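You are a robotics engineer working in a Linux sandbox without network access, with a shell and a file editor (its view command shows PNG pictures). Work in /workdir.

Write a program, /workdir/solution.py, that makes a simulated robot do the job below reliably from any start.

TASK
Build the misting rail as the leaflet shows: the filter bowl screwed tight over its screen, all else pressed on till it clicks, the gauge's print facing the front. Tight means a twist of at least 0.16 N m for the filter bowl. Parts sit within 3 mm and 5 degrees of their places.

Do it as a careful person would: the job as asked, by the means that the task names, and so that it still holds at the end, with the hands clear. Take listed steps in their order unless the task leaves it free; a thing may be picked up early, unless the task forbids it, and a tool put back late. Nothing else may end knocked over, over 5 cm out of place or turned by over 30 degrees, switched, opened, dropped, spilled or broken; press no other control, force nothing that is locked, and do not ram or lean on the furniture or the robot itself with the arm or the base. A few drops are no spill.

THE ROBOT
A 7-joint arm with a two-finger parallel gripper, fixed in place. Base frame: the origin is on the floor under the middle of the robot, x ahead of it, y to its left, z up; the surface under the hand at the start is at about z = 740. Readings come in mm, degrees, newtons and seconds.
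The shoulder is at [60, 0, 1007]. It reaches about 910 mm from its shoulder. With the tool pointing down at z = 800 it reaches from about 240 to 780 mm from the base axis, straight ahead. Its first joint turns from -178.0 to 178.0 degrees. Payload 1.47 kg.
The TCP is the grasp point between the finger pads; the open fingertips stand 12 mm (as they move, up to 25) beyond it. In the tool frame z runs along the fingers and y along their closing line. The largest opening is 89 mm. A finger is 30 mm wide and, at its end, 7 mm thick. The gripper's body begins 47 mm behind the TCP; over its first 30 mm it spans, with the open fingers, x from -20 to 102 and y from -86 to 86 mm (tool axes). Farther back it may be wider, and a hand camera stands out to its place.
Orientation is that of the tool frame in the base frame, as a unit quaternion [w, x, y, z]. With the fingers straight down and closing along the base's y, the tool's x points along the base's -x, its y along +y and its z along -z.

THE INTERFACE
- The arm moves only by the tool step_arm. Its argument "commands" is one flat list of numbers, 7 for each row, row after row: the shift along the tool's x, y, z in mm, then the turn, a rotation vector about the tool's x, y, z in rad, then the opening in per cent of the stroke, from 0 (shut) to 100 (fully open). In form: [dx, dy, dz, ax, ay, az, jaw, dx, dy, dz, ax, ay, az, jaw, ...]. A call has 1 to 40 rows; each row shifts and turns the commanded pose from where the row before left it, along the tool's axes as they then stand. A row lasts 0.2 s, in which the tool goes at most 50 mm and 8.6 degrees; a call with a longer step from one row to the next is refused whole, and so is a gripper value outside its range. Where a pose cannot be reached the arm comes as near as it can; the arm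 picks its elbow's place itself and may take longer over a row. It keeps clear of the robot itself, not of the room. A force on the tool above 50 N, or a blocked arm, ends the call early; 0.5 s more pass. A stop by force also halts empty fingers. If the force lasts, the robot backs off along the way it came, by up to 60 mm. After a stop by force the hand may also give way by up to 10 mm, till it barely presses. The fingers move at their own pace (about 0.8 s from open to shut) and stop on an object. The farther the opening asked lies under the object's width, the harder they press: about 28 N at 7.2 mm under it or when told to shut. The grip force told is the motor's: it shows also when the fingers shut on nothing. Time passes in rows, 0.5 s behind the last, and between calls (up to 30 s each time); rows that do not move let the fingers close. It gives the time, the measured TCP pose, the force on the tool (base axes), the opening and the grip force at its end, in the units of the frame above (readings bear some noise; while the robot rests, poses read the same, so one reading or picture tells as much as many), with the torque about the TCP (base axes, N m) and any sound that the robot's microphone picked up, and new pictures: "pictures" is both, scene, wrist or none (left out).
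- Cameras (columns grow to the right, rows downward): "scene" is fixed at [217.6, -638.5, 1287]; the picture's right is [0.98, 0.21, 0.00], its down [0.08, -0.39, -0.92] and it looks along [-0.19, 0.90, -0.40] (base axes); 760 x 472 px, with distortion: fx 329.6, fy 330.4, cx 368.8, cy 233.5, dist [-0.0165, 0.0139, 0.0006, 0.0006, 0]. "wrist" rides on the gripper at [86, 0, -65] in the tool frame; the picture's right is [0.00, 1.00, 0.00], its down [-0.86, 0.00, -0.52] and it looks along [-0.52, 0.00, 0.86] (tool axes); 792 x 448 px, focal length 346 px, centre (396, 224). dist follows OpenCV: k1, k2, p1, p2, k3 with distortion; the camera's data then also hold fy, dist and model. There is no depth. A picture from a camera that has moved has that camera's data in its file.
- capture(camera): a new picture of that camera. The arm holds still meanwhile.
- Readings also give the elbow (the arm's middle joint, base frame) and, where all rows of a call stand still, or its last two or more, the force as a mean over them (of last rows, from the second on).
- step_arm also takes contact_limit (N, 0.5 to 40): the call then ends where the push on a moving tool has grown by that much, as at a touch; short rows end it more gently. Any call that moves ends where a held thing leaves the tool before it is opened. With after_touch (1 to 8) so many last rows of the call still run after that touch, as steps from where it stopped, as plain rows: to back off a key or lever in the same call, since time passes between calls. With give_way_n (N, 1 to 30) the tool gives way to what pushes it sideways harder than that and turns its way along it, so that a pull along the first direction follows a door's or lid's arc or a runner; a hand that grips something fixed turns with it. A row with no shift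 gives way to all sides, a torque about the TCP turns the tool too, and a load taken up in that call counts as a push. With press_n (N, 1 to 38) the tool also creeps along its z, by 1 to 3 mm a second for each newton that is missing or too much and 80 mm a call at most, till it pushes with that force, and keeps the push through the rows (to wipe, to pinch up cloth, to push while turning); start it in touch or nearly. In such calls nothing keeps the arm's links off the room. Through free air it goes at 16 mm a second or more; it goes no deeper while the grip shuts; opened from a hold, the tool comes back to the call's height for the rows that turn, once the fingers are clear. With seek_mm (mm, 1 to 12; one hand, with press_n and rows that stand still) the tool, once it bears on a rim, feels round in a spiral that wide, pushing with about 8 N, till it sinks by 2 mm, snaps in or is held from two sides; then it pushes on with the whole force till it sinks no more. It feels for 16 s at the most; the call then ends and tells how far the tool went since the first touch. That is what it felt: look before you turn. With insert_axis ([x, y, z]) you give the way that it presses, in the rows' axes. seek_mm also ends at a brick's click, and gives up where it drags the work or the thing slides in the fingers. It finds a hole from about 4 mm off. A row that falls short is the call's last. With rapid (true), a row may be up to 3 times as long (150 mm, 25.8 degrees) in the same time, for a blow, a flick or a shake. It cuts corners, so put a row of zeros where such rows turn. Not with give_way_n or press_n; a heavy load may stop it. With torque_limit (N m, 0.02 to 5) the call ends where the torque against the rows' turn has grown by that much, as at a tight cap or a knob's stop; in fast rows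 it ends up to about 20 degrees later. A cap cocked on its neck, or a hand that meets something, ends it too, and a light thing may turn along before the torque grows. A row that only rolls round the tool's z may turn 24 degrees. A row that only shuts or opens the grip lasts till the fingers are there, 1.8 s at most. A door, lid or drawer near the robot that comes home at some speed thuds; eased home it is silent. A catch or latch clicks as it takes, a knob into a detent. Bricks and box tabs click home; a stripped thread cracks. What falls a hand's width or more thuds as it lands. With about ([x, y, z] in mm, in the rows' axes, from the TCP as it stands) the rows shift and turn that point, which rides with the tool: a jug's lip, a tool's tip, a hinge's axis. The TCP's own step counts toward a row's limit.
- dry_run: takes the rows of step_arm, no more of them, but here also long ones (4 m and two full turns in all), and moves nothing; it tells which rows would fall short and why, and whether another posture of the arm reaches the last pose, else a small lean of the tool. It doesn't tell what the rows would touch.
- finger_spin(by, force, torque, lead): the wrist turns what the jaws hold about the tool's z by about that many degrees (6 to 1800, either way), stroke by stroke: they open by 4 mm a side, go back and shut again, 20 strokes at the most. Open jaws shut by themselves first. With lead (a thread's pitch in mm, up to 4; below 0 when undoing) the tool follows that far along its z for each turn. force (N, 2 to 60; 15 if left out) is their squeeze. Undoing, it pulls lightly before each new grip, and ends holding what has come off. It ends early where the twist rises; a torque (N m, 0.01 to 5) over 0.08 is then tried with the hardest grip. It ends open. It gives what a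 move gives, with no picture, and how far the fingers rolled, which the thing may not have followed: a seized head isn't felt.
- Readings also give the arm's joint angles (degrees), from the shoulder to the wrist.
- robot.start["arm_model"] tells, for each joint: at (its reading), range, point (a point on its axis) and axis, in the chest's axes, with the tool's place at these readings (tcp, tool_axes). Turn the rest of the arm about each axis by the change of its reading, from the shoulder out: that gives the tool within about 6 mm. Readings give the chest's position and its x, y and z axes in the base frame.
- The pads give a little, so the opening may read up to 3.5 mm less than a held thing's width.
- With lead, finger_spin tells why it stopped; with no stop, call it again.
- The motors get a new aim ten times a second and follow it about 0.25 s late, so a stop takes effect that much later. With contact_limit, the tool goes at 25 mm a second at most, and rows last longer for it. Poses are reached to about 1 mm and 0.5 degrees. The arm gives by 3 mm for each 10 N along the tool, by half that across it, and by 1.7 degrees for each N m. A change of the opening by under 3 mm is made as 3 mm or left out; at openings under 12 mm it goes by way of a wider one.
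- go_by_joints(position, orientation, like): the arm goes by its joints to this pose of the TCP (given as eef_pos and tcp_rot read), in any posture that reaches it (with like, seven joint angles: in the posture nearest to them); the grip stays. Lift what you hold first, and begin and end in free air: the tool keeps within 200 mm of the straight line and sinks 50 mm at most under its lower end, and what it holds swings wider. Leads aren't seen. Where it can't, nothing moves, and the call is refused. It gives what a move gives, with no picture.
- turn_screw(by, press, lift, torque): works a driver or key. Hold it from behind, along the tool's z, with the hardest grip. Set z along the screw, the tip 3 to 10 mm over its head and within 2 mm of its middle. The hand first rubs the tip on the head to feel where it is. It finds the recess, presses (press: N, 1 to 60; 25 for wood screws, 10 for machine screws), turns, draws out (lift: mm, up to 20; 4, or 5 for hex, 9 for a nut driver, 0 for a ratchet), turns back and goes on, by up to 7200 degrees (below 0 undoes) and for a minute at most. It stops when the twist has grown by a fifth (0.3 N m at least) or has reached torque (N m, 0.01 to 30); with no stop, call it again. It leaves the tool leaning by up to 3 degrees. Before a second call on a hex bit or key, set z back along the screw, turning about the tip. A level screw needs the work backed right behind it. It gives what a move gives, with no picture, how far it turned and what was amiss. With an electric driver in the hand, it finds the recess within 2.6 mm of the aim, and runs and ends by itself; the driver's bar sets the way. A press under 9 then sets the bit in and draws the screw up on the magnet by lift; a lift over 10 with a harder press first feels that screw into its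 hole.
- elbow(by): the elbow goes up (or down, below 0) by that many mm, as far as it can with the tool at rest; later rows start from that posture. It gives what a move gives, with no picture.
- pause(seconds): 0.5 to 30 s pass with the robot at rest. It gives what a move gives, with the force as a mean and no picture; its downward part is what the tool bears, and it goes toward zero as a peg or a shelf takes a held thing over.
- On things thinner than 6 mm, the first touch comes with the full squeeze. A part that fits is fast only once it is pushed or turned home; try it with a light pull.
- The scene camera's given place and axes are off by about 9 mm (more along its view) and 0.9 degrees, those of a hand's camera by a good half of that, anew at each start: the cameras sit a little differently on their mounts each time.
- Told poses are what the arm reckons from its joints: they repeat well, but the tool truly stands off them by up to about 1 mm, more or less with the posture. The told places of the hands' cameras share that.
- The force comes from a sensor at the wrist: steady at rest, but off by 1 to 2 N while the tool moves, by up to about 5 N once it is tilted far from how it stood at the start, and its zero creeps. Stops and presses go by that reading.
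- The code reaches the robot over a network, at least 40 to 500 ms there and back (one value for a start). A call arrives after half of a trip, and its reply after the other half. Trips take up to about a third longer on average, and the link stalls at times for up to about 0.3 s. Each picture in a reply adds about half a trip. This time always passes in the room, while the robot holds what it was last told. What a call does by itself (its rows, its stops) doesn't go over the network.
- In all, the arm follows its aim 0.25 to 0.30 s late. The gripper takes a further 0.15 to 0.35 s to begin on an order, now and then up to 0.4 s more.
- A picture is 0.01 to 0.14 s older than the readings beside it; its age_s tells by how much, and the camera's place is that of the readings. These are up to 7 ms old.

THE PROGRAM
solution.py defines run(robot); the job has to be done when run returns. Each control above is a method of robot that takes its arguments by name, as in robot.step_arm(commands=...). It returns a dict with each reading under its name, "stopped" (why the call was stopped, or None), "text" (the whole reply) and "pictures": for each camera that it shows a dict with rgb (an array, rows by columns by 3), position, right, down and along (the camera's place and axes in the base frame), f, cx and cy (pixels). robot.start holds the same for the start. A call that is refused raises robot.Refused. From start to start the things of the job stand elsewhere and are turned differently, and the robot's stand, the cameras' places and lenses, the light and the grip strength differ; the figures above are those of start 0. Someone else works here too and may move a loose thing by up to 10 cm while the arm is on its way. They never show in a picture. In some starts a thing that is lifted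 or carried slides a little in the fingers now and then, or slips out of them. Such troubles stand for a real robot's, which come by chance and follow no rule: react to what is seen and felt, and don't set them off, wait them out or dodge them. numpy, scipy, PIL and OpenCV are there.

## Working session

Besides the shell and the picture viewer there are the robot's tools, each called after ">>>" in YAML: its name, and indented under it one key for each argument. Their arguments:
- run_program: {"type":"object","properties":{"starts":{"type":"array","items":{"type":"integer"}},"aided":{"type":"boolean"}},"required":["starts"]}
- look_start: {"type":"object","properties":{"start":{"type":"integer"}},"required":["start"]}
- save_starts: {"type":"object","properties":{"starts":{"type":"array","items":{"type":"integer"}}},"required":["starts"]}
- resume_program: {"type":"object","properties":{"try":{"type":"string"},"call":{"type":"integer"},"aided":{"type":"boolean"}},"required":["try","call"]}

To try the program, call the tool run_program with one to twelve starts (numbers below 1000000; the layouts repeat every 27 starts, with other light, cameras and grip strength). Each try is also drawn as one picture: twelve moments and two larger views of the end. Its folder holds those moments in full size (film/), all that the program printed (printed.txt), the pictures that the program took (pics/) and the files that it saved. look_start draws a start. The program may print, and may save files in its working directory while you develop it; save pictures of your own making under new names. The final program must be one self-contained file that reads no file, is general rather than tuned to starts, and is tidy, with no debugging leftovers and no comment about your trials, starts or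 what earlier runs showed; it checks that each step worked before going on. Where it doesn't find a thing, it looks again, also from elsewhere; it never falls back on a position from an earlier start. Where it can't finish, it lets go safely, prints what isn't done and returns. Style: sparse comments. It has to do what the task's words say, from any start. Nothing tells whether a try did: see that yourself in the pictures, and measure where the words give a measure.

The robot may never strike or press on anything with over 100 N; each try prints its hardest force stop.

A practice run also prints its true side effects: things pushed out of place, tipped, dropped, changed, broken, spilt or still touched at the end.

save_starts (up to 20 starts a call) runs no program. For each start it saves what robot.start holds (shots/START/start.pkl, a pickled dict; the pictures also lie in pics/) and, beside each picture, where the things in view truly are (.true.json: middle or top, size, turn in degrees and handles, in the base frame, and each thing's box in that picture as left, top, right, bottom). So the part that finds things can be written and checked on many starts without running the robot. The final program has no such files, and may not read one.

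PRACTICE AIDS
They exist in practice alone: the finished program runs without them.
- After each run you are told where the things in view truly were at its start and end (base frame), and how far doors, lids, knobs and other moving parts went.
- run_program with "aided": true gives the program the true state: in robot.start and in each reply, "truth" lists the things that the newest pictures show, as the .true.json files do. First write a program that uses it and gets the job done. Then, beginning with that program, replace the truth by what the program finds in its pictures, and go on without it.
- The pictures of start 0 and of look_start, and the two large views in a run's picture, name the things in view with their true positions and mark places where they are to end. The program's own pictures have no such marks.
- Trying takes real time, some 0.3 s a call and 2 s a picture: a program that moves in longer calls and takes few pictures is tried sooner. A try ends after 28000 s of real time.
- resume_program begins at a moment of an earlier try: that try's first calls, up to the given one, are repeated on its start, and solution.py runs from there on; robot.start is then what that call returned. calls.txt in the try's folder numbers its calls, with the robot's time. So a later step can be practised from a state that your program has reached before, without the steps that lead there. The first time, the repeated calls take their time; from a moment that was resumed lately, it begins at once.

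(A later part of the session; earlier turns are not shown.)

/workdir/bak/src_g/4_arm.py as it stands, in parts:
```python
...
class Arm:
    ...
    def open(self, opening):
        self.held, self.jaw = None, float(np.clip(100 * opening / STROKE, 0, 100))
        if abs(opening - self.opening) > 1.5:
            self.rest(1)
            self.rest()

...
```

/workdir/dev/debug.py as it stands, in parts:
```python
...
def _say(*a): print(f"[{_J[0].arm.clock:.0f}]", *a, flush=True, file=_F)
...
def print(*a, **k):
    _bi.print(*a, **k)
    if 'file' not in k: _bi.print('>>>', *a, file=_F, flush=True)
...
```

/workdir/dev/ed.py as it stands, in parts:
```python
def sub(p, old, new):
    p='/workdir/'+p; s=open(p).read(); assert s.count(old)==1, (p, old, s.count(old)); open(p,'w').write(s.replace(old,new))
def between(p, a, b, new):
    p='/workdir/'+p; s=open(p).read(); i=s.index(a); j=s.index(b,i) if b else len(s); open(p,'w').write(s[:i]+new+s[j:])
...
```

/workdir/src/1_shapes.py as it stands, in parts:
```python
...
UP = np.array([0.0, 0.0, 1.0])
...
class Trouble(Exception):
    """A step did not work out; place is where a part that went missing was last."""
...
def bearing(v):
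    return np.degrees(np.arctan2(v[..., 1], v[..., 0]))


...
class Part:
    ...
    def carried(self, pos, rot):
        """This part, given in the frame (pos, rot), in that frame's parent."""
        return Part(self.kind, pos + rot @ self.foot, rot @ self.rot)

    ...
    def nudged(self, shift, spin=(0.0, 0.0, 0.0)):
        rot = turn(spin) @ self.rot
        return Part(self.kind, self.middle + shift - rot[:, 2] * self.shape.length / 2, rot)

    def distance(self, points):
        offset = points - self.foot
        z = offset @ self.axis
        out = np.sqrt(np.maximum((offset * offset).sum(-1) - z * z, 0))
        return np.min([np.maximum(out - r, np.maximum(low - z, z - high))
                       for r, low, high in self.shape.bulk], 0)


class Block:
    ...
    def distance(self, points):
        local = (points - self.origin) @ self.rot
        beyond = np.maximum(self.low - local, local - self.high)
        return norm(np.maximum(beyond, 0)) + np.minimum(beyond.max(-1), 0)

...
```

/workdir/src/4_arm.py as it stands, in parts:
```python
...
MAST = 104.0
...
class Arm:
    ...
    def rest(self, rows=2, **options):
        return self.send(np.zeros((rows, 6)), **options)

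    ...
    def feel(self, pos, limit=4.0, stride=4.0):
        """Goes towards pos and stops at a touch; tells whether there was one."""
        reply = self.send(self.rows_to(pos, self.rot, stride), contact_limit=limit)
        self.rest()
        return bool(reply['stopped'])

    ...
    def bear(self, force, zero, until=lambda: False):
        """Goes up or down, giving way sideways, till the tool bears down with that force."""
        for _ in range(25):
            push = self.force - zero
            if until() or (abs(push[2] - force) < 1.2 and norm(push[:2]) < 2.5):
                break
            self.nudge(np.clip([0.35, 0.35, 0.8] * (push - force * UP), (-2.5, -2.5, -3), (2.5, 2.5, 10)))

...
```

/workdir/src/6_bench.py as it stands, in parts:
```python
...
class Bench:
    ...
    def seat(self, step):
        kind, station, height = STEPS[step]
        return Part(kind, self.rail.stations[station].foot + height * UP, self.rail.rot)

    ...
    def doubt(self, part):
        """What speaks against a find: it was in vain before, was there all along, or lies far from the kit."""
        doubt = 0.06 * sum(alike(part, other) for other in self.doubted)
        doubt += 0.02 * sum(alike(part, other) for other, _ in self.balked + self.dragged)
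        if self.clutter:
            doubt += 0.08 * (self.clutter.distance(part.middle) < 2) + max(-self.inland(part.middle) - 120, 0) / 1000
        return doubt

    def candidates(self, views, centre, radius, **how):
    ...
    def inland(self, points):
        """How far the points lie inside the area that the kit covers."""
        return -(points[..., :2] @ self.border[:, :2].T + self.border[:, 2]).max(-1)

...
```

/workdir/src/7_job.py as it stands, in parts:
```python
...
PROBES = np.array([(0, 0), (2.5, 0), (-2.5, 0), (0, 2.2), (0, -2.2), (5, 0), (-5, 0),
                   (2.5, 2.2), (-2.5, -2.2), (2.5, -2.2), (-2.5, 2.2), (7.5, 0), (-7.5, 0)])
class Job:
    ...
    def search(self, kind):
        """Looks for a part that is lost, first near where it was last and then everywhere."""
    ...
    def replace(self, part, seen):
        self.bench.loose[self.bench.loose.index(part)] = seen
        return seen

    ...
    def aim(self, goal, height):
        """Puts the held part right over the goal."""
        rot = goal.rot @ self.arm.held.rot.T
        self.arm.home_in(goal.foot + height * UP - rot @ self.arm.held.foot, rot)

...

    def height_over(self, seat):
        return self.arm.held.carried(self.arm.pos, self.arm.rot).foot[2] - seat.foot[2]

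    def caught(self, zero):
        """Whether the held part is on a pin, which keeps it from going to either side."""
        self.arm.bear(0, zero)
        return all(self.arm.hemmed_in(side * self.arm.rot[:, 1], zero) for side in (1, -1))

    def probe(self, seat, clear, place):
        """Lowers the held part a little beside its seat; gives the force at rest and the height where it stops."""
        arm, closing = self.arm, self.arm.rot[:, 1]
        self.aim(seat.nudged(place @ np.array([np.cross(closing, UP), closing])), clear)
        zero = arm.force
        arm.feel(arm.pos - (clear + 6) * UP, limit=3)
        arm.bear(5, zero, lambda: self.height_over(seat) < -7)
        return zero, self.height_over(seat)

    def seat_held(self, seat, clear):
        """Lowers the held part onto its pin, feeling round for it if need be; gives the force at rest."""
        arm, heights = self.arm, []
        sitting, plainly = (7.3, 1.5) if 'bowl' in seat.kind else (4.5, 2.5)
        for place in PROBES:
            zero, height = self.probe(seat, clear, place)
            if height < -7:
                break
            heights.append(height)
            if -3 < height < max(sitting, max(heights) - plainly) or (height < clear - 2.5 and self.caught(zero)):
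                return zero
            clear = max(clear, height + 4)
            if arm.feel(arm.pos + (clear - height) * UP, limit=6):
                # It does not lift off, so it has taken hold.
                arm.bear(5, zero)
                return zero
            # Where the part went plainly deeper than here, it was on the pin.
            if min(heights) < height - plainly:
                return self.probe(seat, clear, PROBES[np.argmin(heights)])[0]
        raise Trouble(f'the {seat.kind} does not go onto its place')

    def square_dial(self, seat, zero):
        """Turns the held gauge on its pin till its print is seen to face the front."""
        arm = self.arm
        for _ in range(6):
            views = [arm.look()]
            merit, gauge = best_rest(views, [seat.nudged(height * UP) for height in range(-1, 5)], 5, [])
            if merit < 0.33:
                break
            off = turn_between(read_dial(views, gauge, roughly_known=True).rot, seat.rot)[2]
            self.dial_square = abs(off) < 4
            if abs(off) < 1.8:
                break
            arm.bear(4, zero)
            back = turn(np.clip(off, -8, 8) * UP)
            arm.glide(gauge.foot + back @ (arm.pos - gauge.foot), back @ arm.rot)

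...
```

```bash
cd /workdir && awk -F'[][]' '$2>=700 && $2<=960' runs/074_start328/log.txt | cut -c1-210 | head -90
```

```text
[709]   LANDED orange nozzle lean 75 err x 0.9 y -0.4 z 1.3
[709]   bear 0.5: moved [0. 0. 0.] F [1.  2.  0.2] 0s
[714] plan (orange nozzle@[317.3 143.3 750. ]/[0.96, -0.3, 0.0] orange nozzle@[390.1 367.  831. ] ()) -> (hold(75,w20,c1.1) . . None)  
[721] sight  -> (0.73 orange nozzle@[318.3 143.4 750. ]/[0.96, -0.28, 0.0]) #45 
[732]   shut 19.9
[742]   held #46 n1 m0.46 dmid(tool) [-1.3 -0.2 -1.1] tip -0.0
[742] sight_support  -> [-0.2  0.8  0. ]  
[750]   feel True left [ 0.1  0.4 16.4] F [0.1 0.6 1.1]
[751]   bear 5: moved [ 0.8 -1.5 -2.9] F [-1.4 -0.9  5.7] 1s
[753]   bear 0: moved [-2.   0.9  4. ] F [-0.   0.1  0.1] 1s
[758] caught  -> False z 843.1 
[760]   feel False left [0.4 0.  0.6] F [0.3 0.5 0.3]
[764]   feel True left [ 0.2  0.  17.1] F [0.3 0.7 0.6]
[766]   bear 5: moved [-0.1  0.2 -0.2] F [ 0.2 -0.4  4.4] 3s
[768]   bear 0: moved [-0.5  0.1  2.2] F [-0.2 -0.1  0.1] 1s
[778] caught  -> False z 844.0 
[780]   feel False left [ 0.1  0.4 -0.5] F [0.3 0.5 0.2]
[787]   feel True left [ 0.1  0.  17.1] F [0.2 0.4 0.7]
[790]   bear 5: moved [ 0.1  0.2 -0.1] F [-1.3 -0.8  4.6] 2s
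[790]   press from depth allowance 14.9
[802]   bear 30: moved [ -0.9   0.9 -10.5] F [-0.1 -0.4 30.4] 13s
[806]   LANDED orange nozzle lean 75 err x 2.0 y 1.0 z 5.0
[806]   bear 0.5: moved [0. 0. 0.] F [0.5 0.8 0.8] 0s
[830]   feel True left [ 0.1 -0.5 11.6] F [-0.1  0.6  0. ]
[830] touch ([389.9 367.8 881.8] .) -> [-0.   0.5  0.1]  
[830]   press from depth allowance 10.0
[840]   bear 36: moved [ -2.8   3.  -19.3] F [-1.2 -5.  10. ] 10s
[844] press_on_top  -> False  
[858] locate_rail () -> None [466.1 288.7 134. ] 
[858] plan (orange nozzle@[389.9 367.8 831. ] orange nozzle@[390.3 367.1 831. ] ()) -> (hold(0,w20,c0.7) . . None)  
[867] sight  -> (0.00 None) #49 
[906] examine (orange nozzle@[276.5 390.5 750. ]/[0.74, -0.68, 0.0] 0.73) -> (0.64 orange nozzle@[276.6 390.8 750. ]/[0.74, -0.68, 0.0]) #55 3s
[906] adopt  -> None [] 
[906] plan (orange nozzle@[276.6 390.8 750. ]/[0.74, -0.68, 0.0] orange nozzle@[390.3 367.1 831. ] ()) -> (hold(75,w20,c2.7) . . None)  
[916] sight  -> (0.71 orange nozzle@[276.9 390.4 750. ]/[0.74, -0.67, 0.0]) #56 
[927]   shut 19.7
[936]   held #57 n1 m0.58 dmid(tool) [-1.5 -0.1 -1.1] tip -0.0
[936] sight_support  -> [-0.5  0.6  0. ]  
[944]   feel True left [ 0.2 -0.4 14.1] F [-0.4  0.4  1.9]
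[945]   bear 5: moved [ 0.2  0.2 -1.6] F [-1.  -0.8  4.7] 1s
[946]   bear 0: moved [-0.2 -0.6  2.5] F [0.4 0.7 0.4] 1s
[953] caught  -> True z 840.1 
[953]   press from depth allowance 13.1
[959]    ! snap None
[959]   bear 30: moved [  0.8   0.  -10. ] F [-0.3 -0.2 11. ] 6s
[960]   bear 16: moved [ 0.1  0.1 -0.1] F [-1.4 -0.8 16.8] 1s
```

```bash
cd /workdir && awk -F'[][]' '$2>=470 && $2<=650' runs/074_start329/log.txt | cut -c1-210 | head -70; cat dev/debug.py
```

```text
[472] plan (short riser@[491.8 141.8 755. ] short riser@[723.5 294.3 776. ] ()) -> (hold(15,w16,c1.9) . . None)  
[481] sight  -> (0.64 short riser@[491.6 141.3 755. ]) #39 
[491]   shut 16.1
[498]   held #40 n1 m0.42 dmid(tool) [-4.1 -0.2  1.7] tip 0.9
[502]   held #41 n2 m0.41 dmid(tool) [ 1.8 -0.  -2.7] tip -1.1
[506] sight_support  -> [-0.5  0.3  0. ]  3s
[510]   feel True left [ 0.2  0.4 21. ] F [-0.1  0.1  0.6]
[512]   bear 5: moved [0.2 0.2 0. ] F [-0.3 -0.1  4.3] 2s
[514]   feel False left [-0.6 -0.5 -3.9] F [-0.3 -0.1  1. ]
[521]   feel True left [ 0.2  0.3 21.5] F [0.1 0.  0.7]
[524]   bear 5: moved [ 0.2  0.1 -0.1] F [-1.6 -0.5  4.6] 2s
[526]   bear 0: moved [-1.  -0.4  0.8] F [0.  0.1 0.2] 2s
[531] caught  -> False z 792.1 
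[533]   feel False left [ 0.   0.2 -0.4] F [0.1 0.2 0.3]
[540]   feel True left [-0.3  0.5 20.7] F [0.1 0.1 0.8]
[542]   bear 5: moved [ 0.3 -0.1  0. ] F [-1.5 -0.1  4.7] 2s
[543]   bear 0: moved [-0.7 -0.6  0. ] F [ 0.2 -0.   1.2] 1s
[548] caught  -> False z 790.8 
[550]   feel False left [-0.2 -0.1 -0.3] F [0.3 0.3 0.2]
[557]   feel True left [ 0.5  0.3 21.8] F [0.1 0.1 0.9]
[559]   bear 5: moved [ 0.   0.1 -0.1] F [0.1 0.  4.5] 2s
[562]   bear 0: moved [-1.  -0.7  0.8] F [-0.1  0.1  0.4] 2s
[566] caught  -> False z 791.7 
[569]   feel False left [-0.1  0.1  0.4] F [0.3 0.3 0.5]
[575]   feel True left [-0.4  0.2 20.5] F [0.1 0.1 0.9]
[578]   bear 5: moved [0.2 0.  0. ] F [-1.1  0.3  4.5] 2s
[580]   bear 0: moved [-1.5 -0.7  1. ] F [-0.1  0.2  0.3] 2s
[585] caught  -> False z 791.9 
[587]   feel False left [ 0.1 -0.2 -0.6] F [-0.   0.1  0.5]
[594]   feel True left [ 0.7  0.4 21.2] F [0.  0.  1.3]
[596]   bear 5: moved [-0.4 -0.2 -0.1] F [-0.2 -0.1  4.3] 2s
[599]   bear 0: moved [-1.2 -0.4  0.9] F [ 0.  -0.1  0.6] 2s
[603] caught  -> False z 791.8 
[606]   feel False left [ 0.1 -0.3 -0. ] F [0.2 0.3 0.3]
[610]   feel True left [-0.1  0.2 10.3] F [0.1 0.1 1. ]
[612]   bear 5: moved [ 0.1  0.  -0.4] F [-1.7 -0.1  4.8] 2s
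[612]   press from depth allowance 7.8
[617]    ! snap None
[617]   bear 30: moved [ 0.2 -0.6 -1.3] F [-3.4 -2.  15.3] 5s
[617]   bear 16: moved [0. 0. 0.] F [-3.4 -2.  15.3] 0s
[621]   LANDED short riser lean 14 err x -2.3 y -0.1 z 2.3
[621]   bear 0.5: moved [0. 0. 0.] F [0.9 1.8 1.5] 0s
[626] plan (short riser@[502.9 184.9 755. ] short riser@[723.5 336.3 776. ] ()) -> (hold(15,w16,c1.9) . . None)  
[631] sight  -> (0.61 short riser@[502.7 184.  755. ]) #42 
[641]   shut 16.1
[650]   held #43 n1 m0.57 dmid(tool) [-0.2 -0.6 -0.2] tip -0.0
[650] sight_support  -> [-0.2  0.2  0. ]  


import pickle as _pk, time as _tm, traceback as _tb
np.set_printoptions(precision=1, suppress=True, linewidth=200)
_LOG, _J = [], []
_F = open('log.txt', 'w')
def _say(*a): print(f"[{_J[0].arm.clock:.0f}]", *a, flush=True, file=_F)
import builtins as _bi
def print(*a, **k):
    _bi.print(*a, **k)
    if 'file' not in k: _bi.print('>>>', *a, file=_F, flush=True)
def _fmt(x):
    if isinstance(x, Part): return f"{x.kind}@{x.foot.round(1)}" + ('' if x.axis[2] > .9999 else f"/{x.axis.round(2).tolist()}")
    if isinstance(x, Hold): return f"hold({'skew ' if x.skew else ''}{x.lean:.0f},w{x.width:.0f},c{x.cost:.1f})"
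    if isinstance(x, (tuple, list)): return '(' + ' '.join(_fmt(y) for y in x) + ')'
    if isinstance(x, np.ndarray): return str(x.round(1)) if x.ndim == 1 and len(x) < 4 else '.'
    if isinstance(x, (float, np.floating)): return f"{x:.2f}"
    return str(x) if isinstance(x, (int, str, bool, np.bool_)) or x is None else '.'
_note = Arm.note
def _n(self, reply):
    self.clock = reply['clock']
    if _J and (reply.get('heard') or (reply.get('stopped') and 'changed by as much' not in reply['stopped'])): _say('   !', reply.get('heard'), reply.get('stopped'))
    if _J and self.held and reply['gripper_width'] < self.held_width - 6:
        _say('  LOST', self.held.kind, 'from', self.pos, 'at', np.array(reply['eef_pos']), [f.name for f in _tb.extract_stack()[-8:-1]], reply['text'][-300:].replace('\n', ' | '))
    return _note(self, reply)
Arm.note = _n
_rest = Arm.rest
def _r(self, rows=2, **o):
    reply = _rest(self, rows, **o)
    if o.get('pictures'):
        e = {k: v for k, v in reply.items() if k != 'text'}; e['pictures'] = {'wrist': dict(reply['pictures']['wrist'])}
        e['pictures']['wrist']['rgb'] = cv2.imencode('.png', reply['pictures']['wrist']['rgb'])[1]
        h = self.held; b = _J[0].bench
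        e['dev'] = dict(held=h and (h.kind, h.foot, h.rot), mount=self.camera.mount.copy(), bench=self.camera.bench, done=b.done, rail=b.rail and b.rail.pose,
                        loose=[(p.kind, p.foot, p.rot) for p in b.loose], who=[f.name for f in _tb.extract_stack()[-7:-1]])
        _LOG.append(e); self.npic = len(_LOG) - 1
        if h and reply.get('truth'):
            w = h.carried(self.pos, self.rot); T = reply['truth']; T = T['things'] if isinstance(T, dict) else T
            T = [t for t in T if t['name'] == h.kind]
            if T:
                t = min(T, key=lambda t: norm(np.array(t['centre']) - w.middle)); d = np.array(t['centre']) - w.middle
                _say(f"  TRUTH #{self.npic} {h.kind} d(tool) {d @ self.rot} dz {d[2]:.1f} tilt {t['tilt']} (thought {np.degrees(np.arccos(np.clip(w.axis[2], -1, 1))):.0f}) lean {Hold(h, 0).lean:.0f}")
    return reply
Arm.rest = _r
def _trace(cls, name, args=True, after=None):
    f = getattr(cls, name) if cls else globals()[name]
    def g(*a, **k):
        t = _tm.process_time(); r = f(*a, **k); t = _tm.process_time() - t
        _say(name, _fmt(a[1:] if cls else a) if args else '', '->', _fmt(r), after(*a) if after else '', f"{t:.0f}s" if t > 2 else ''); return r
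    setattr(cls, name, g) if cls else globals().__setitem__(name, g)
_trace(Job, 'survey', after=lambda j: f"rail {j.bench.rail.pose} mount {j.arm.camera.mount} lf {len(j.bench.leaflets)//2} spots {len(j.bench.spots)} missing {j.bench.missing()}")
_trace(Bench, 'plan'); _trace(Bench, 'plan_drag'); _trace(Job, 'touch'); _trace(Bench, 'plan_slide'); _trace(Job, 'locate_rail', after=lambda j: j.bench.rail.pose)
_trace(Bench, 'adopt', False, after=lambda b, *a: b.missing()); _trace(Job, 'examine', after=lambda *a: f'#{_J[0].arm.npic}')
_trace(None, 'sight', False, after=lambda *a: f"#{_J[0].arm.npic}")
_sh = sight_held
def sight_held(views, held):
    r = _sh(views, held); view = views[0]
    _say(f"  held #{_J[0].arm.npic} n{len(views)} m{rate([view], r.carried(view.tool_pos, view.tool_rot)):.2f} dmid(tool) {r.middle - held.middle} tip {Hold(r, 0).lean - Hold(held, 0).lean:.1f}"); return r
_rd = read_dial
def read_dial(views, g, **k):
    r = _rd(views, g, **k); _say(f"  dial {bearing(r.rot[:, 0]):.1f} (was {bearing(g.rot[:, 0]):.1f})"); return r
_trace(Job, 'sight_support', False); _trace(Job, 'press_on_top', False); _trace(Job, 'screw_tight', False, after=lambda j, *a: j.arm.pos[2] - LIFT)
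_trace(Job, 'set_down', False, after=lambda j, *a: _fmt(j.bench.loose[-1]))
_shut = Arm.shut
def _s(self): _shut(self); _say('  shut', self.opening)
Arm.shut = _s
_feel = Arm.feel
def _f(self, pos, *a, **k):
    r = _feel(self, pos, *a, **k)
    if r or norm(self.pos - pos) > 1.5 or self.held: _say('  feel', r, 'left', self.pos - pos, 'F', self.force)
    return r
Arm.feel = _f
_bear = Arm.bear
def _b(self, force, zero, *a):
    p, t = self.pos, self.clock; _bear(self, force, zero, *a)
    _say(f'  bear {force}: moved', self.pos - p, 'F', self.force - zero, f'{self.clock - t:.0f}s')
Arm.bear = _b
_trace(Job, 'caught', False, after=lambda j, *a: f"z {j.arm.held.carried(j.arm.pos, j.arm.rot).foot[2]:.1f}"); _trace(Job, 'put_back')
_seat = Job.seat_held
def _sd(self, seat, *a):
    r = _seat(self, seat, *a); self.aimed = seat; return r
Job.seat_held = _sd
_lg = Job.let_go
def _l(self, zero):
    a = self.arm; _bear(a, .5, zero)
    if getattr(self, 'aimed', None) and a.held:
        d = a.held.carried(a.pos, a.rot).foot - self.aimed.foot; lv = np.cross(a.rot[:, 1], UP)
        _say(f"  LANDED {a.held.kind} lean {Hold(a.held, 0).lean:.0f} err x {d @ lv:.1f} y {d @ a.rot[:, 1]:.1f} z {d[2]:.1f}"); self.aimed = None
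    _lg(self, zero)
Job.let_go = _l
_call = Arm.call
def _c(self, control, **a):
    z = self.pos[2]; r = _call(self, control, **a)
    if control == 'finger_spin': _say('  spin', a, f'z {z:.1f} -> {self.pos[2]:.1f}', {k: v for k, v in r.items() if k not in ('text', 'joint angles', 'chest axes', 'chest position', 'elbow', 'eef_pos', 'tcp_rot', 'truth', 'pictures', 'clock')})
    return r
Arm.call = _c
_ph = Job.press_home
def _p(self, zero, force, depth):
    _say(f'  press from depth allowance {depth:.1f}'); return _ph(self, zero, force, depth)
Job.press_home = _p
_gl = Arm.glide
def _g(self, pos, rot=None, stride=15.0):
    return _gl(self, pos, rot, stride)
Arm.glide = _g
_init = Job.__init__
class _R:
    def __init__(s, robot): s._r = robot; s.n = 0
    def __getattr__(s, name):
        f = getattr(s._r, name)
        if name in ('start', 'Refused'): return f
        def g(**k):
            s.n += 1
            if s.n > 2500: raise KeyboardInterrupt
            try: return f(**k)
            except s._r.Refused as e:
                _say('  refusal', name, str(e)[:300], _J[0].arm.joints, np.array(k.get('like', 0))); raise
        return g
def _i(self, robot): _init(self, _R(robot)); _J[:] = [self]; _LOG.clear()
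Job.__init__ = _i
_run = run
def run(robot):
    try: _run(robot)
    except BaseException: print(_tb.format_exc())
    finally:
        _pk.dump(_LOG, open('L.pkl', 'wb')); _say('END done', _J[0].bench.done, 'cpu', round(_tm.process_time()))
```

```bash
cd /workdir && cp -r src bak/src_j && cat > /tmp/e.py <<'EOF'
exec(open('/workdir/dev/ed.py').read())
between(J, "    def height_over(self, seat):", "    def caught(self, zero):", '''    def offset(self, seat):
        return self.arm.held.carried(self.arm.pos, self.arm.rot).foot - seat.foot

''')
between(J, "    def probe(self, seat, clear, place):", "    def square_dial(", '''    def probe(self, seat, clear, place):
        """Lowers the held part a little beside its seat; gives the force at rest and where it stops."""
        arm = self.arm
        self.aim(seat.nudged(place), clear)
        zero = arm.force
        arm.feel(arm.pos - (clear + 6) * UP, limit=3)
        arm.bear(5, zero, lambda: self.offset(seat)[2] < -7)
        return zero, self.offset(seat)

    def seat_held(self, seat, clear):
        """Lowers the held part onto its pin, feeling round for it if need be; gives the force at rest."""
        arm, closing = self.arm, self.arm.rot[:, 1]
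        sitting, plainly = (7.3, 1.5) if 'bowl' in seat.kind else (4.5, 2.5)
        places, stops = list(PROBES @ np.array([np.cross(closing, UP), closing])), []
        while places:
            zero, stop = self.probe(seat, clear, places.pop(0))
            stops, height = sorted([*stops, stop], key=lambda at: at[2]), stop[2]
            if height < -7:
                break
            if -3 < height < max(sitting, stops[-1][2] - plainly) or (height < clear - 2.5 and self.caught(zero)):
                return zero
            clear = max(clear, height + 4)
            if arm.feel(arm.pos + (clear - height) * UP, limit=6):
                # It does not lift off, so it has taken hold.
                arm.bear(5, zero)
                return zero
            # Where the part went plainly deeper than here, it may have been on the pin.
            if stops[0][2] < height - plainly:
                places.insert(0, stops.pop(0) * [1, 1, 0])
        raise Trouble(f'the {seat.kind} does not go onto its place')

''')
s=open(J).read().replace('self.height_over(seat)','self.offset(seat)[2]'); open(J,'w').write(s)
EOF
cat dev/ed.py; python3 /tmp/e.py; grep -n "height_over\|offset(" src/*.py dev/x*.py dev/debug.py; grep -n " 73[0-9]\.\| 74[0-9]\." runs/074_start328/calls.txt; ls dev
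```

```text
def sub(p, old, new):
    p='/workdir/'+p; s=open(p).read(); assert s.count(old)==1, (p, old, s.count(old)); open(p,'w').write(s.replace(old,new))
def between(p, a, b, new):
    p='/workdir/'+p; s=open(p).read(); i=s.index(a); j=s.index(b,i) if b else len(s); open(p,'w').write(s[:i]+new+s[j:])
S,V,F,A,G,B,J,D='src/1_shapes.py src/2_vision.py src/3_finding.py src/4_arm.py src/5_grasps.py src/6_bench.py src/7_job.py dev/debug.py'.split()
src/7_job.py:367:    def offset(self, seat):
src/7_job.py:381:        arm.bear(5, zero, lambda: self.offset(seat)[2] < -7)
src/7_job.py:382:        return zero, self.offset(seat)
src/7_job.py:486:            self.press_home(zero, 9, self.offset(seat)[2] + 4)
src/7_job.py:487:            home = self.offset(seat)[2] < 7
src/7_job.py:490:            home = arm.clicks > clicks or self.press_home(zero, 30, max(self.offset(seat)[2], 2) + 4)
dev/x1.py:12:    z = _sd0(self, seat, clear); _say('  height', round(self.height_over(seat), 1)); self.caught(z); return z
378:378 730.8 s step_arm
379:379 731.9 s step_arm
380:380 734.3 s step_arm
381:381 736.6 s go_by_joints
382:382 740.1 s go_by_joints
383:383 741.1 s go_by_joints
384:384 742.2 s step_arm
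385:385 744.5 s step_arm
386:386 745.9 s step_arm
387:387 747.4 s step_arm
388:388 748.8 s step_arm
389:389 749.9 s step_arm
P.pkl
P2.pkl
P3.pkl
base0.py
build.sh
cal.py
cal2.py
cal3.py
chk.py
collect.py
debug.py
ed.py
env.py
h0.py
h1.py
h2.py
h3.py
h4.py
h5.py
hand.py
lv.py
mont.py
plan.py
pv.py
r1.py
sum.py
t1.py
t10.py
t11.py
t12.py
t2.py
t20.py
t21.py
t22.py
t23.py
t24.py
t25.py
t26.py
t27.py
t28.py
t3.py
t30.py
t31.py
t32.py
t33.py
t34.py
t35.py
t36.py
t37.py
t38.py
t39.py
t4.py
t41.py
t42.py
t43.py
t44.py
t5.py
t6.py
t7.py
t8.py
t9.py
tab.py
tab.txt
x1.py
x2.py
x3.py
x4.py
x5.py
x6.py
x7.py
y1.py
y2.py
```

```bash
cd /workdir && grep -h "survey" runs/074_start332/log.txt | cut -c1-200; grep -h "^\[[0-9]*\] plan (" runs/07[234]*/log.txt runs/06*/log.txt | python3 -c "
import sys,re,numpy as np
B=[]
for l in sys.stdin:
    m=re.search(r'@\[\s*(-?[\d.]+)\s+(-?[\d.]+)',l)
    x,y=float(m[1]),float(m[2]); B.append((np.degrees(np.arctan2(y,x-60)),np.hypot(x-60,y)))
B=np.array(B); print(len(B),np.percentile(B[:,0],[0,1,50,95,99,100]),np.percentile(B[:,1],[0,1,50,99,100]))"; cat dev/x1.py; cat dev/build.sh
```

```text
[100] survey () -> None rail [267.7 536.5 176.5] mount [ 4.1  3.3 -2.8  0.1  0.1  0.1] lf 2 spots 1058 missing [] 28s
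672 [-20.04764694 -12.06151723  31.85856088  82.1462509   96.93659971
 103.37538304] [294.51346319 322.44367107 525.43209354 858.66041653 875.55059248]

_hi = Arm.hemmed_in
def _h(self, way, zero):
    p = self.pos; fs = []
    _nd = self.nudge
    def nd(s): _nd(s); fs.append(round(float((zero - self.force) @ way), 1))
    self.nudge = nd; r = _hi(self, way, zero); del self.nudge
    _say('   hemmed', r, fs); return r
Arm.hemmed_in = _h
_sd0 = Job.seat_held
def _sd1(self, seat, clear):
    z = _sd0(self, seat, clear); _say('  height', round(self.height_over(seat), 1)); self.caught(z); return z
Job.seat_held = _sd1
_ph0 = Job.press_home
Job.press_home = lambda self, zero, force, depth: _ph0(self, zero, 8 if force == 30 else force, depth)
#!/bin/sh
# build.sh [extra files...]
cd /workdir && cat src/*.py "$@" > solution.py && python -c "import ast;ast.parse(open('/workdir/solution.py').read())" && wc -l solution.py
```

```bash
cd /workdir && cat dev/y2.py; cat > /tmp/e.py <<'EOF'
exec(open('/workdir/dev/ed.py').read())
sub(B, """            doubt += 0.08 * (self.clutter.distance(part.middle) < 2) + max(-self.inland(part.middle) - 120, 0) / 1000
""", """            doubt += 0.08 * (self.clutter.distance(part.middle) < 2) + max(-self.inland(part.middle) - 120, 0) / 1000
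            doubt += 0.1 * (bearing(part.middle - self.kin.shoulder) > MAST + 12)
""")
sub('dev/x1.py','self.height_over(seat)','self.offset(seat)[2]')
EOF
python3 /tmp/e.py; grep -n "def bearing" -A3 src/1_shapes.py
```

```text
_i2 = Job.__init__
def _i3(self, robot):
    _i2(self, robot); self.arm.glide(self.arm.pos + 120 * UP - 100 * unit(self.arm.pos * [1, 1, 0]))
Job.__init__ = _i3
_ad = Bench.candidates
def _ad2(self, *a, **k):
    self.done = max(self.done, 1); return _ad(self, *a, **k)
Bench.candidates = _ad2
_ns = Job.next_step
def _ns2(self):
    if self.bench.done >= 2: raise KeyboardInterrupt
    _ns(self)
Job.next_step = _ns2
44:def bearing(v):
45-    return np.degrees(np.arctan2(v[..., 1], v[..., 0]))
46-
47-
```

```bash
cd /workdir && for f in x3 x4 x5 x6 x7; do echo "## $f"; cat dev/$f.py; done
```

```text
## x3


_DONE = set(); _DROP = [None]; _rise = Job.rise; _ns = Job.next_step
def _release(a, rng, kick):
    a.jaw = 100 * (a.opening + 5) / STROKE
    kind, a.held = a.held.kind, None
    a.robot.step_arm(commands=[0, 0, 0, 0, 0, 0, a.jaw] * 2 + [*(np.r_[rng.normal(0, kick, 2), 8] @ a.rot), 0, 0, 0, a.jaw] * 2); a.rest(6)
    raise Trouble(f'TEST dropped the {kind}', a.pos)
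def _dr(self):
    a = self.arm
    if a.held and _DROP[0] is not None:
        rng, _DROP[0] = _DROP[0], None
        a.glide(a.pos + rng.uniform(18, 45) * UP, stride=8); _release(a, rng, 7)
    _rise(self)
Job.rise = _dr
def _n3(self):
    b, a = self.bench, self.arm; kind = STEPS[b.done][0]
    if b.done == 0: _DONE.clear(); _DROP[0] = None
    if b.done in _DONE or a.held or b.missing() or not 4 <= b.done <= 9: return _ns(self)
    _DONE.add(b.done); rng = np.random.default_rng(int(abs(b.rail.pose[0]) * 100) + b.done)
    if b.done in (5, 6, 9):
        _DROP[0] = rng; return _ns(self)
    part = self.find(kind)
    for _ in range(3000):
        base = b.strip.board if rng.random() < .5 else b.rail.plate
        c = base.origin + base.rot @ [rng.uniform(-80, 80), rng.choice([-1, 1]) * (base.high[1] + SHAPES[kind].radius + rng.uniform(1, 4)), 0]
        q = resting(kind, c, heading(bearing(base.rot[:, 0]) + rng.choice([0, 180]))); sp = part_spheres(q)
        if clearance(sp[None, :, :3], sp[:, 3] * .85, b.solids(part))[0] > 0 and self.kin.radius(c) < 640:
            q = q.nudged((base.high[2] + base.origin[2] - BENCH) * UP)
            pl = b.plan(part, q)
            if pl and pl[3] is None: break
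    hold, stop = self.take(part, q)
    q = self.carry(hold, q); self.aim(q, 0); _say('TEST lays', _fmt(q)); _release(a, rng, 0)
Job.next_step = _n3
_n4 = Job.next_step
def _n5(self):
    b = self.bench
    if b.done == 5 and any('short' in p.kind and p.axis[2] < .9 for p in b.loose): _DONE.add(5)
    return _n4(self)
Job.next_step = _n5
## x4


_SEEN = set(); _find = Job.find
def _f4(self, kind):
    b = self.bench; part = _find(self, kind)
    if b.done == 0 and not self.setbacks and not b.doubted: _SEEN.clear()
    rng = np.random.default_rng(int(_tm.time() * 1000) % 2 ** 31)
    if b.done not in _SEEN and 'riser' not in kind:
        _SEEN.add(b.done)
        for _ in range(200 * (rng.random() < 0.6)):
            q = part.nudged(rng.uniform(20, 100) * heading(rng.uniform(0, 360)), rng.uniform(-30, 30) * UP)
            if gap_to(q, b.solids(part)) > 25 and b.inland(q.middle) > -20 and b.plan(q, b.seat(b.done)):
                _say('TEST displaces', _fmt(part), _fmt(q)); return self.replace(part, q)
    return part
Job.find = _f4
## x5


_DONE = set(); _DROP = [None]; _rise = Job.rise; _ns = Job.next_step
def _dr(self):
    a = self.arm
    if a.held and _DROP[0] is not None:
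        rng, _DROP[0] = _DROP[0], None
        a.glide(a.pos + rng.uniform(60, 130) * UP, stride=8)
        try: a.glide(a.pos, a.rot @ turn([rng.uniform(-25, 25), rng.choice([-1, 1]) * rng.uniform(10, 35), 0]))
        except Trouble: pass
        kind, a.held = a.held.kind, None
        a.jaw = 100 * (a.opening + 5) / STROKE
        a.robot.step_arm(commands=[0, 0, 0, 0, 0, 0, a.jaw] * 2 + [*(np.r_[rng.normal(0, 5, 2), 8] @ a.rot), 0, 0, 0, a.jaw] * 2); a.rest(6)
        raise Trouble(f'TEST dropped the {kind}', a.pos)
    _rise(self)
Job.rise = _dr
def _n3(self):
    b, a = self.bench, self.arm
    if b.done == 4: raise KeyboardInterrupt
    if b.done not in _DONE and not a.held and not b.missing() and (b.done or self.kin.radius(b.rail.stations[0].foot) < 705):
        _DONE.add(b.done); _DROP[0] = np.random.default_rng(int(abs(b.rail.pose[0]) * 100) + b.done)
    return _ns(self)
Job.next_step = _n3
_i5 = Job.__init__
def _i6(self, robot): _DONE.clear(); _DROP[0] = None; _i5(self, robot)
Job.__init__ = _i6
_run5 = _run
def _run(robot):
    try: _run5(robot)
    except KeyboardInterrupt: print('TEST: four done')
## x6

_sv = Job.survey
def _sv2(self):
    _sv(self); p = self.bench.rail.pose
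    far = self.kin.radius(self.bench.rail.stations[0].foot) > 690
    out = heading(bearing(self.bench.rail.origin))
    d = (42 * heading(p[2]) * np.sign(heading(p[2]) @ out) if p[1] > 300 else 30 * out + [0, 40, 8]) if far else np.array([-50., 55, -10])
    self.bench.rail = Rail(*(p + d)); _say('TEST rail off by', d)
Job.survey = _sv2
_fit = Job.fit
def _fit2(self, hold):
    _fit(self, hold)
    self.locate_rail()
    v = [self.arm.look()]
    v = self.look_at([self.bench.mark(1).middle], 200, self.bench.solids())
    _say('TEST head with screen on', rate(v, self.bench.rail.stations[0])); self.setbacks = 99; raise Trouble('TEST end')
Job.fit = _fit2
## x7

_sv = Job.survey
_rng = np.random.default_rng()
def _sv2(self):
    _sv(self); self.draw_rail_nearer(); self.bench.done = 3
    self.want = _rng.choice([-30, 0, 15, 30, 30, 60])
Job.survey = _sv2
_fc = fitting_cost
def fitting_cost(hold):
    return _fc(hold) + abs(hold.lean - _J[0].want) / 5 if hasattr(_J[0], 'want') else _fc(hold)
_carry = Job.carry
def _c2(self, hold, goal, rolls=ROLLS):
    r = _carry(self, hold, goal, rolls)
    if len(rolls) == 1:
        h = self.arm.held; e = _rng.uniform(3, 8) * _rng.choice([-1, 1]); self.arm.held = h.nudged(0.0, e * h.axis); print('TEST twist', round(e, 1), 'lean', round(hold.lean), 'want', self.want)
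    return r
Job.carry = _c2
_fit = Job.fit
def _fit2(self, hold):
    _fit(self, hold); self.setbacks = 99; raise Trouble('TEST end')
Job.fit = _fit2
def build(self):
    with self.attempt():
        self.survey()
        for _ in range(4):
            if self.bench.done == 3:
                with self.attempt(): self.next_step()
                self.back_off()
Job.build = build
def withdraw(self): self.bench.done = 12
Job.withdraw = withdraw
```

```bash
cd /workdir && cat > dev/x8.py <<'EOF'

_ss8 = Job.sight_support
_rng8 = np.random.default_rng()
def _s8(self, station):
    r = _ss8(self, station); c = self.arm.rot[:, 1]
    if self.setbacks: return r
    e = np.array([_rng8.uniform(1.5, 4.2) * _rng8.choice([-1, 1]), _rng8.normal(0, 0.8)]); _say('TEST err', e, self.arm.held.kind)
    return r + e @ np.array([np.cross(c, UP), c])
Job.sight_support = _s8
_pr8 = Job.probe
def _p8(self, seat, clear, place):
    r = _pr8(self, seat, clear, place); c = self.arm.rot[:, 1]; W = np.array([np.cross(c, UP), c, UP]).T
    _say('  PROBE', place @ W, '->', r[1] @ W); return r
Job.probe = _p8
EOF
dev/build.sh dev/debug.py dev/x8.py
```

```text
2389 solution.py
```

>>> run_program:
  starts: [335,336,337,338,339,340]

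```text
start 335: the program ran to its end; ended at 1704 s after 793 calls; force stops 0; side effects: none; picture: runs/075_start335/film.png
truly, at the start (base frame, mm): mist manifold middle [704.0, 225.0, 768.0], turned -90.0 degrees; filter screen middle [555.0, 351.0, 757.0], turned -143.0 degrees; filter bowl middle [746.0, 513.0, 759.0], turned 144.0 degrees; valve wheel middle [476.0, 528.0, 753.0], turned 25.0 degrees; pressure gauge middle [509.0, 416.0, 755.0], turned -135.0 degrees; long riser middle [517.0, 253.0, 808.0], turned -80.0 degrees; blue nozzle middle [440.0, -33.0, 750.0], turned -139.0 degrees; short riser middle [541.0, 123.0, 788.0], turned -80.0 degrees; orange nozzle middle [640.0, -39.0, 750.0], turned -104.0 degrees; short riser middle [533.0, 167.0, 788.0], turned -80.0 degrees; orange nozzle middle [455.0, 158.0, 750.0], turned 106.0 degrees; long riser middle [525.0, 210.0, 808.0], turned -80.0 degrees; blue nozzle middle [598.0, 198.0, 750.0], turned -95.0 degrees
truly, at the end (base frame, mm): mist manifold middle [672.0, 206.0, 768.0], turned -89.0 degrees; filter screen middle [670.0, 339.0, 801.0], turned -164.0 degrees; filter bowl middle [670.0, 338.0, 804.0], turned 110.0 degrees; valve wheel middle [671.0, 283.0, 789.0], turned 57.0 degrees; pressure gauge middle [672.0, 228.0, 791.0], turned -90.0 degrees; long riser middle [674.0, 52.0, 830.0], turned -97.0 degrees; blue nozzle middle [672.0, 178.0, 885.0], turned 130.0 degrees; short riser middle [673.0, 136.0, 810.0], turned -78.0 degrees; orange nozzle middle [673.0, 136.0, 845.0], turned -169.0 degrees; short riser middle [674.0, 94.0, 810.0], turned -98.0 degrees; orange nozzle middle [674.0, 94.0, 845.0], turned -93.0 degrees; long riser middle [672.0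, 178.0, 830.0], turned -89.0 degrees; blue nozzle middle [674.0, 52.0, 885.0], turned 179.0 degrees
Setback: the filter bowl did not go home.
The misting rail is built.

start 336: the program ran to its end; ended at 1515 s after 850 calls; force stops 0; side effects: none; picture: runs/075_start336/film.png
truly, at the start (base frame, mm): mist manifold middle [671.0, 325.0, 768.0], turned -83.0 degrees; filter screen middle [414.0, 510.0, 757.0], turned 158.0 degrees; filter bowl middle [594.0, 602.0, 759.0], turned 20.0 degrees; valve wheel middle [553.0, 444.0, 753.0], turned -168.0 degrees; pressure gauge middle [490.0, 515.0, 755.0], turned -161.0 degrees; long riser middle [428.0, 368.0, 808.0], turned -102.0 degrees; blue nozzle middle [490.0, 232.0, 750.0], turned 91.0 degrees; short riser middle [401.0, 239.0, 788.0], turned -102.0 degrees; orange nozzle middle [542.0, 249.0, 750.0], turned 32.0 degrees; short riser middle [410.0, 282.0, 788.0], turned -102.0 degrees; orange nozzle middle [582.0, -9.0, 750.0], turned 94.0 degrees; long riser middle [419.0, 325.0, 808.0], turned -102.0 degrees; blue nozzle middle [501.0, 4.0, 750.0], turned -105.0 degrees; peg strip middle [414.0, 303.0, 753.0], turned -102.0 degrees
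truly, at the end (base frame, mm): mist manifold middle [642.0, 280.0, 768.0], turned -83.0 degrees; filter screen middle [625.0, 410.0, 801.0], turned 147.0 degrees; filter bowl middle [626.0, 411.0, 804.0], turned -157.0 degrees; valve wheel middle [632.0, 357.0, 789.0], turned 129.0 degrees; pressure gauge middle [639.0, 302.0, 791.0], turned -83.0 degrees; long riser middle [645.0, 252.0, 830.0], turned -125.0 degrees; blue nozzle middle [645.0, 252.0, 885.0], turned 117.0 degrees; short riser middle [650.0, 211.0, 810.0], turned -135.0 degrees; orange nozzle middle [655.0, 169.0, 845.0], turned -98.0 degrees; short riser middle [655.0, 169.0, 810.0], turned -143.0 degrees; orange nozzle middle [650.0, 211.0, 845.0], turned -165.0 degrees; long riser middle [661.0, 127.0, 830.0], turned -136.0 degrees; blue nozzle middle [660.0, 127.0, 885.0], turned -169.0 degrees
The misting rail is built.

start 337: the program ran to its end; ended at 1386 s after 818 calls; force stops 0; side effects: none; picture: runs/075_start337/film.png
truly, at the start (base frame, mm): mist manifold middle [728.0, 108.0, 768.0], turned -86.0 degrees; filter screen middle [625.0, 455.0, 757.0], turned -82.0 degrees; filter bowl middle [682.0, 614.0, 767.0], turned -89.0 degrees; valve wheel middle [672.0, 474.0, 753.0], turned 165.0 degrees; pressure gauge middle [522.0, 548.0, 755.0], turned 20.0 degrees; long riser middle [616.0, 339.0, 808.0], turned -127.0 degrees; blue nozzle middle [570.0, 83.0, 750.0], turned -112.0 degrees; short riser middle [537.0, 234.0, 788.0], turned -127.0 degrees; orange nozzle middle [530.0, 155.0, 750.0], turned 109.0 degrees; short riser middle [564.0, 269.0, 788.0], turned -127.0 degrees; orange nozzle middle [521.0, 66.0, 750.0], turned 92.0 degrees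; long riser middle [590.0, 304.0, 808.0], turned -127.0 degrees; blue nozzle middle [606.0, 24.0, 750.0], turned 3.0 degrees; pale slat middle [673.0, -295.0, 747.0], turned 1.0 degrees
truly, at the end (base frame, mm): mist manifold middle [729.0, 109.0, 768.0], turned -86.0 degrees; filter screen middle [720.0, 240.0, 801.0], turned -92.0 degrees; filter bowl middle [720.0, 240.0, 804.0], turned -104.0 degrees; valve wheel middle [723.0, 186.0, 789.0], turned -171.0 degrees; pressure gauge middle [727.0, 131.0, 791.0], turned -86.0 degrees; long riser middle [731.0, 81.0, 830.0], turned -155.0 degrees; blue nozzle middle [739.0, -45.0, 885.0], turned -88.0 degrees; short riser middle [734.0, 39.0, 810.0], turned -151.0 degrees; orange nozzle middle [734.0, 39.0, 845.0], turned -173.0 degrees; short riser middle [736.0, -3.0, 810.0], turned -83.0 degrees; orange nozzle middle [736.0, -3.0, 845.0], turned -174.0 degrees; long riser middle [739.0, -45.0, 830.0], turned -151.0 degrees; blue nozzle middle [731.0, 81.0, 885.0], turned -143.0 degrees
Setback: the long riser did not go home.
The misting rail is built.

start 338: the program ran to its end; ended at 1294 s after 662 calls; force stops 0; side effects: none; picture: runs/075_start338/film.png
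truly, at the start (base frame, mm): mist manifold middle [704.0, 158.0, 768.0], turned -94.0 degrees; filter screen middle [623.0, 333.0, 757.0], turned -24.0 degrees; filter bowl middle [644.0, 419.0, 759.0], turned 78.0 degrees; valve wheel middle [582.0, 151.0, 753.0], turned 158.0 degrees; pressure gauge middle [521.0, 266.0, 755.0], turned -22.0 degrees; long riser middle [513.0, 176.0, 808.0], turned -89.0 degrees; blue nozzle middle [591.0, 17.0, 750.0], turned 103.0 degrees; short riser middle [515.0, 44.0, 788.0], turned -89.0 degrees; orange nozzle middle [508.0, -156.0, 750.0], turned 128.0 degrees; short riser middle [515.0, 88.0, 788.0], turned -89.0 degrees; orange nozzle middle [497.0, -105.0, 750.0], turned -85.0 degrees; long riser middle [514.0, 132.0, 808.0], turned -89.0 degrees; blue nozzle middle [440.0, 33.0, 750.0], turned -168.0 degrees; peg strip middle [514.0, 110.0, 753.0], turned -89.0 degrees
truly, at the end (base frame, mm): mist manifold middle [687.0, 154.0, 768.0], turned -94.0 degrees; filter screen middle [696.0, 286.0, 801.0], turned -28.0 degrees; filter bowl middle [696.0, 286.0, 804.0], turned -82.0 degrees; valve wheel middle [693.0, 231.0, 789.0], turned 45.0 degrees; pressure gauge middle [689.0, 176.0, 791.0], turned -94.0 degrees; long riser middle [677.0, 1.0, 830.0], turned -113.0 degrees; blue nozzle middle [677.0, 1.0, 885.0], turned -94.0 degrees; short riser middle [683.0, 84.0, 810.0], turned -84.0 degrees; orange nozzle middle [680.0, 42.0, 845.0], turned -93.0 degrees; short riser middle [680.0, 42.0, 810.0], turned -112.0 degrees; orange nozzle middle [683.0, 84.0, 845.0], turned -154.0 degrees; long riser middle [686.0, 126.0, 830.0], turned -93.0 degrees; blue nozzle middle [686.0, 126.0, 885.0], turned 138.0 degrees
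The misting rail is built.

start 339: the program ran to its end; ended at 1207 s after 710 calls; force stops 1, the hardest at 50 N; side effects: none; picture: runs/075_start339/film.png
truly, at the start (base frame, mm): mist manifold middle [666.0, 78.0, 768.0], turned 97.0 degrees; filter screen middle [662.0, 475.0, 757.0], turned 73.0 degrees; filter bowl middle [601.0, 431.0, 767.0], turned -84.0 degrees; valve wheel middle [698.0, 354.0, 753.0], turned -119.0 degrees; pressure gauge middle [613.0, 355.0, 755.0], turned 42.0 degrees; long riser middle [465.0, 215.0, 808.0], turned -92.0 degrees; blue nozzle middle [523.0, 269.0, 750.0], turned 27.0 degrees; short riser middle [460.0, 83.0, 788.0], turned -92.0 degrees; orange nozzle middle [485.0, -53.0, 750.0], turned 172.0 degrees; short riser middle [462.0, 127.0, 788.0], turned -92.0 degrees; orange nozzle middle [417.0, -8.0, 750.0], turned -77.0 degrees; long riser middle [463.0, 171.0, 808.0], turned -92.0 degrees; blue nozzle middle [576.0, 196.0, 750.0], turned 99.0 degrees; peg strip middle [462.0, 149.0, 753.0], turned -92.0 degrees; blue seedling pot middle [478.0, 660.0, 787.0], turned 9.0 degrees
truly, at the end (base frame, mm): mist manifold middle [665.0, 78.0, 768.0], turned 97.0 degrees; filter screen middle [680.0, -53.0, 801.0], turned 21.0 degrees; filter bowl middle [680.0, -53.0, 804.0], turned -123.0 degrees; valve wheel middle [674.0, 2.0, 789.0], turned 158.0 degrees; pressure gauge middle [668.0, 56.0, 791.0], turned 97.0 degrees; long riser middle [662.0, 106.0, 830.0], turned -105.0 degrees; blue nozzle middle [662.0, 106.0, 885.0], turned -172.0 degrees; short riser middle [657.0, 148.0, 810.0], turned -85.0 degrees; orange nozzle middle [657.0, 148.0, 845.0], turned 170.0 degrees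; short riser middle [652.0, 189.0, 810.0], turned -105.0 degrees; orange nozzle middle [652.0, 189.0, 845.0], turned -173.0 degrees; long riser middle [647.0, 231.0, 830.0], turned -94.0 degrees; blue nozzle middle [647.0, 231.0, 885.0], turned -84.0 degrees
Setback: the blue nozzle did not go home.
Setback: the blue nozzle is not where it was seen.
The misting rail is built.

start 340: the program ran to its end; ended at 1271 s after 664 calls; force stops 0; side effects: none; picture: runs/075_start340/film.png
truly, at the start (base frame, mm): mist manifold middle [608.0, 194.0, 768.0], turned -102.0 degrees; filter screen middle [405.0, 380.0, 757.0], turned -87.0 degrees; filter bowl middle [601.0, 456.0, 767.0], turned -117.0 degrees; valve wheel middle [446.0, 208.0, 753.0], turned 57.0 degrees; pressure gauge middle [466.0, 352.0, 755.0], turned 126.0 degrees; long riser middle [411.0, 119.0, 808.0], turned -96.0 degrees; blue nozzle middle [595.0, -78.0, 750.0], turned 67.0 degrees; short riser middle [397.0, -12.0, 788.0], turned -96.0 degrees; orange nozzle middle [470.0, -11.0, 750.0], turned 114.0 degrees; short riser middle [402.0, 31.0, 788.0], turned -96.0 degrees; orange nozzle middle [471.0, -127.0, 750.0], turned -31.0 degrees; long riser middle [407.0, 75.0, 808.0], turned -96.0 degrees; blue nozzle middle [453.0, -75.0, 750.0], turned 162.0 degrees; peg strip middle [404.0, 53.0, 753.0], turned -96.0 degrees
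truly, at the end (base frame, mm): mist manifold middle [608.0, 194.0, 768.0], turned -102.0 degrees; filter screen middle [635.0, 323.0, 801.0], turned -103.0 degrees; filter bowl middle [636.0, 323.0, 804.0], turned -151.0 degrees; valve wheel middle [624.0, 270.0, 789.0], turned 23.0 degrees; pressure gauge middle [612.0, 216.0, 791.0], turned -103.0 degrees; long riser middle [602.0, 167.0, 830.0], turned -98.0 degrees; blue nozzle middle [602.0, 167.0, 885.0], turned 108.0 degrees; short riser middle [593.0, 126.0, 810.0], turned -79.0 degrees; orange nozzle middle [584.0, 85.0, 845.0], turned -101.0 degrees; short riser middle [584.0, 85.0, 810.0], turned -110.0 degrees; orange nozzle middle [593.0, 126.0, 845.0], turned -172.0 degrees; long riser middle [576.0, 44.0, 830.0], turned -98.0 degrees; blue nozzle middle [576.0, 44.0, 885.0], turned -103.0 degrees
The misting rail is built.
```

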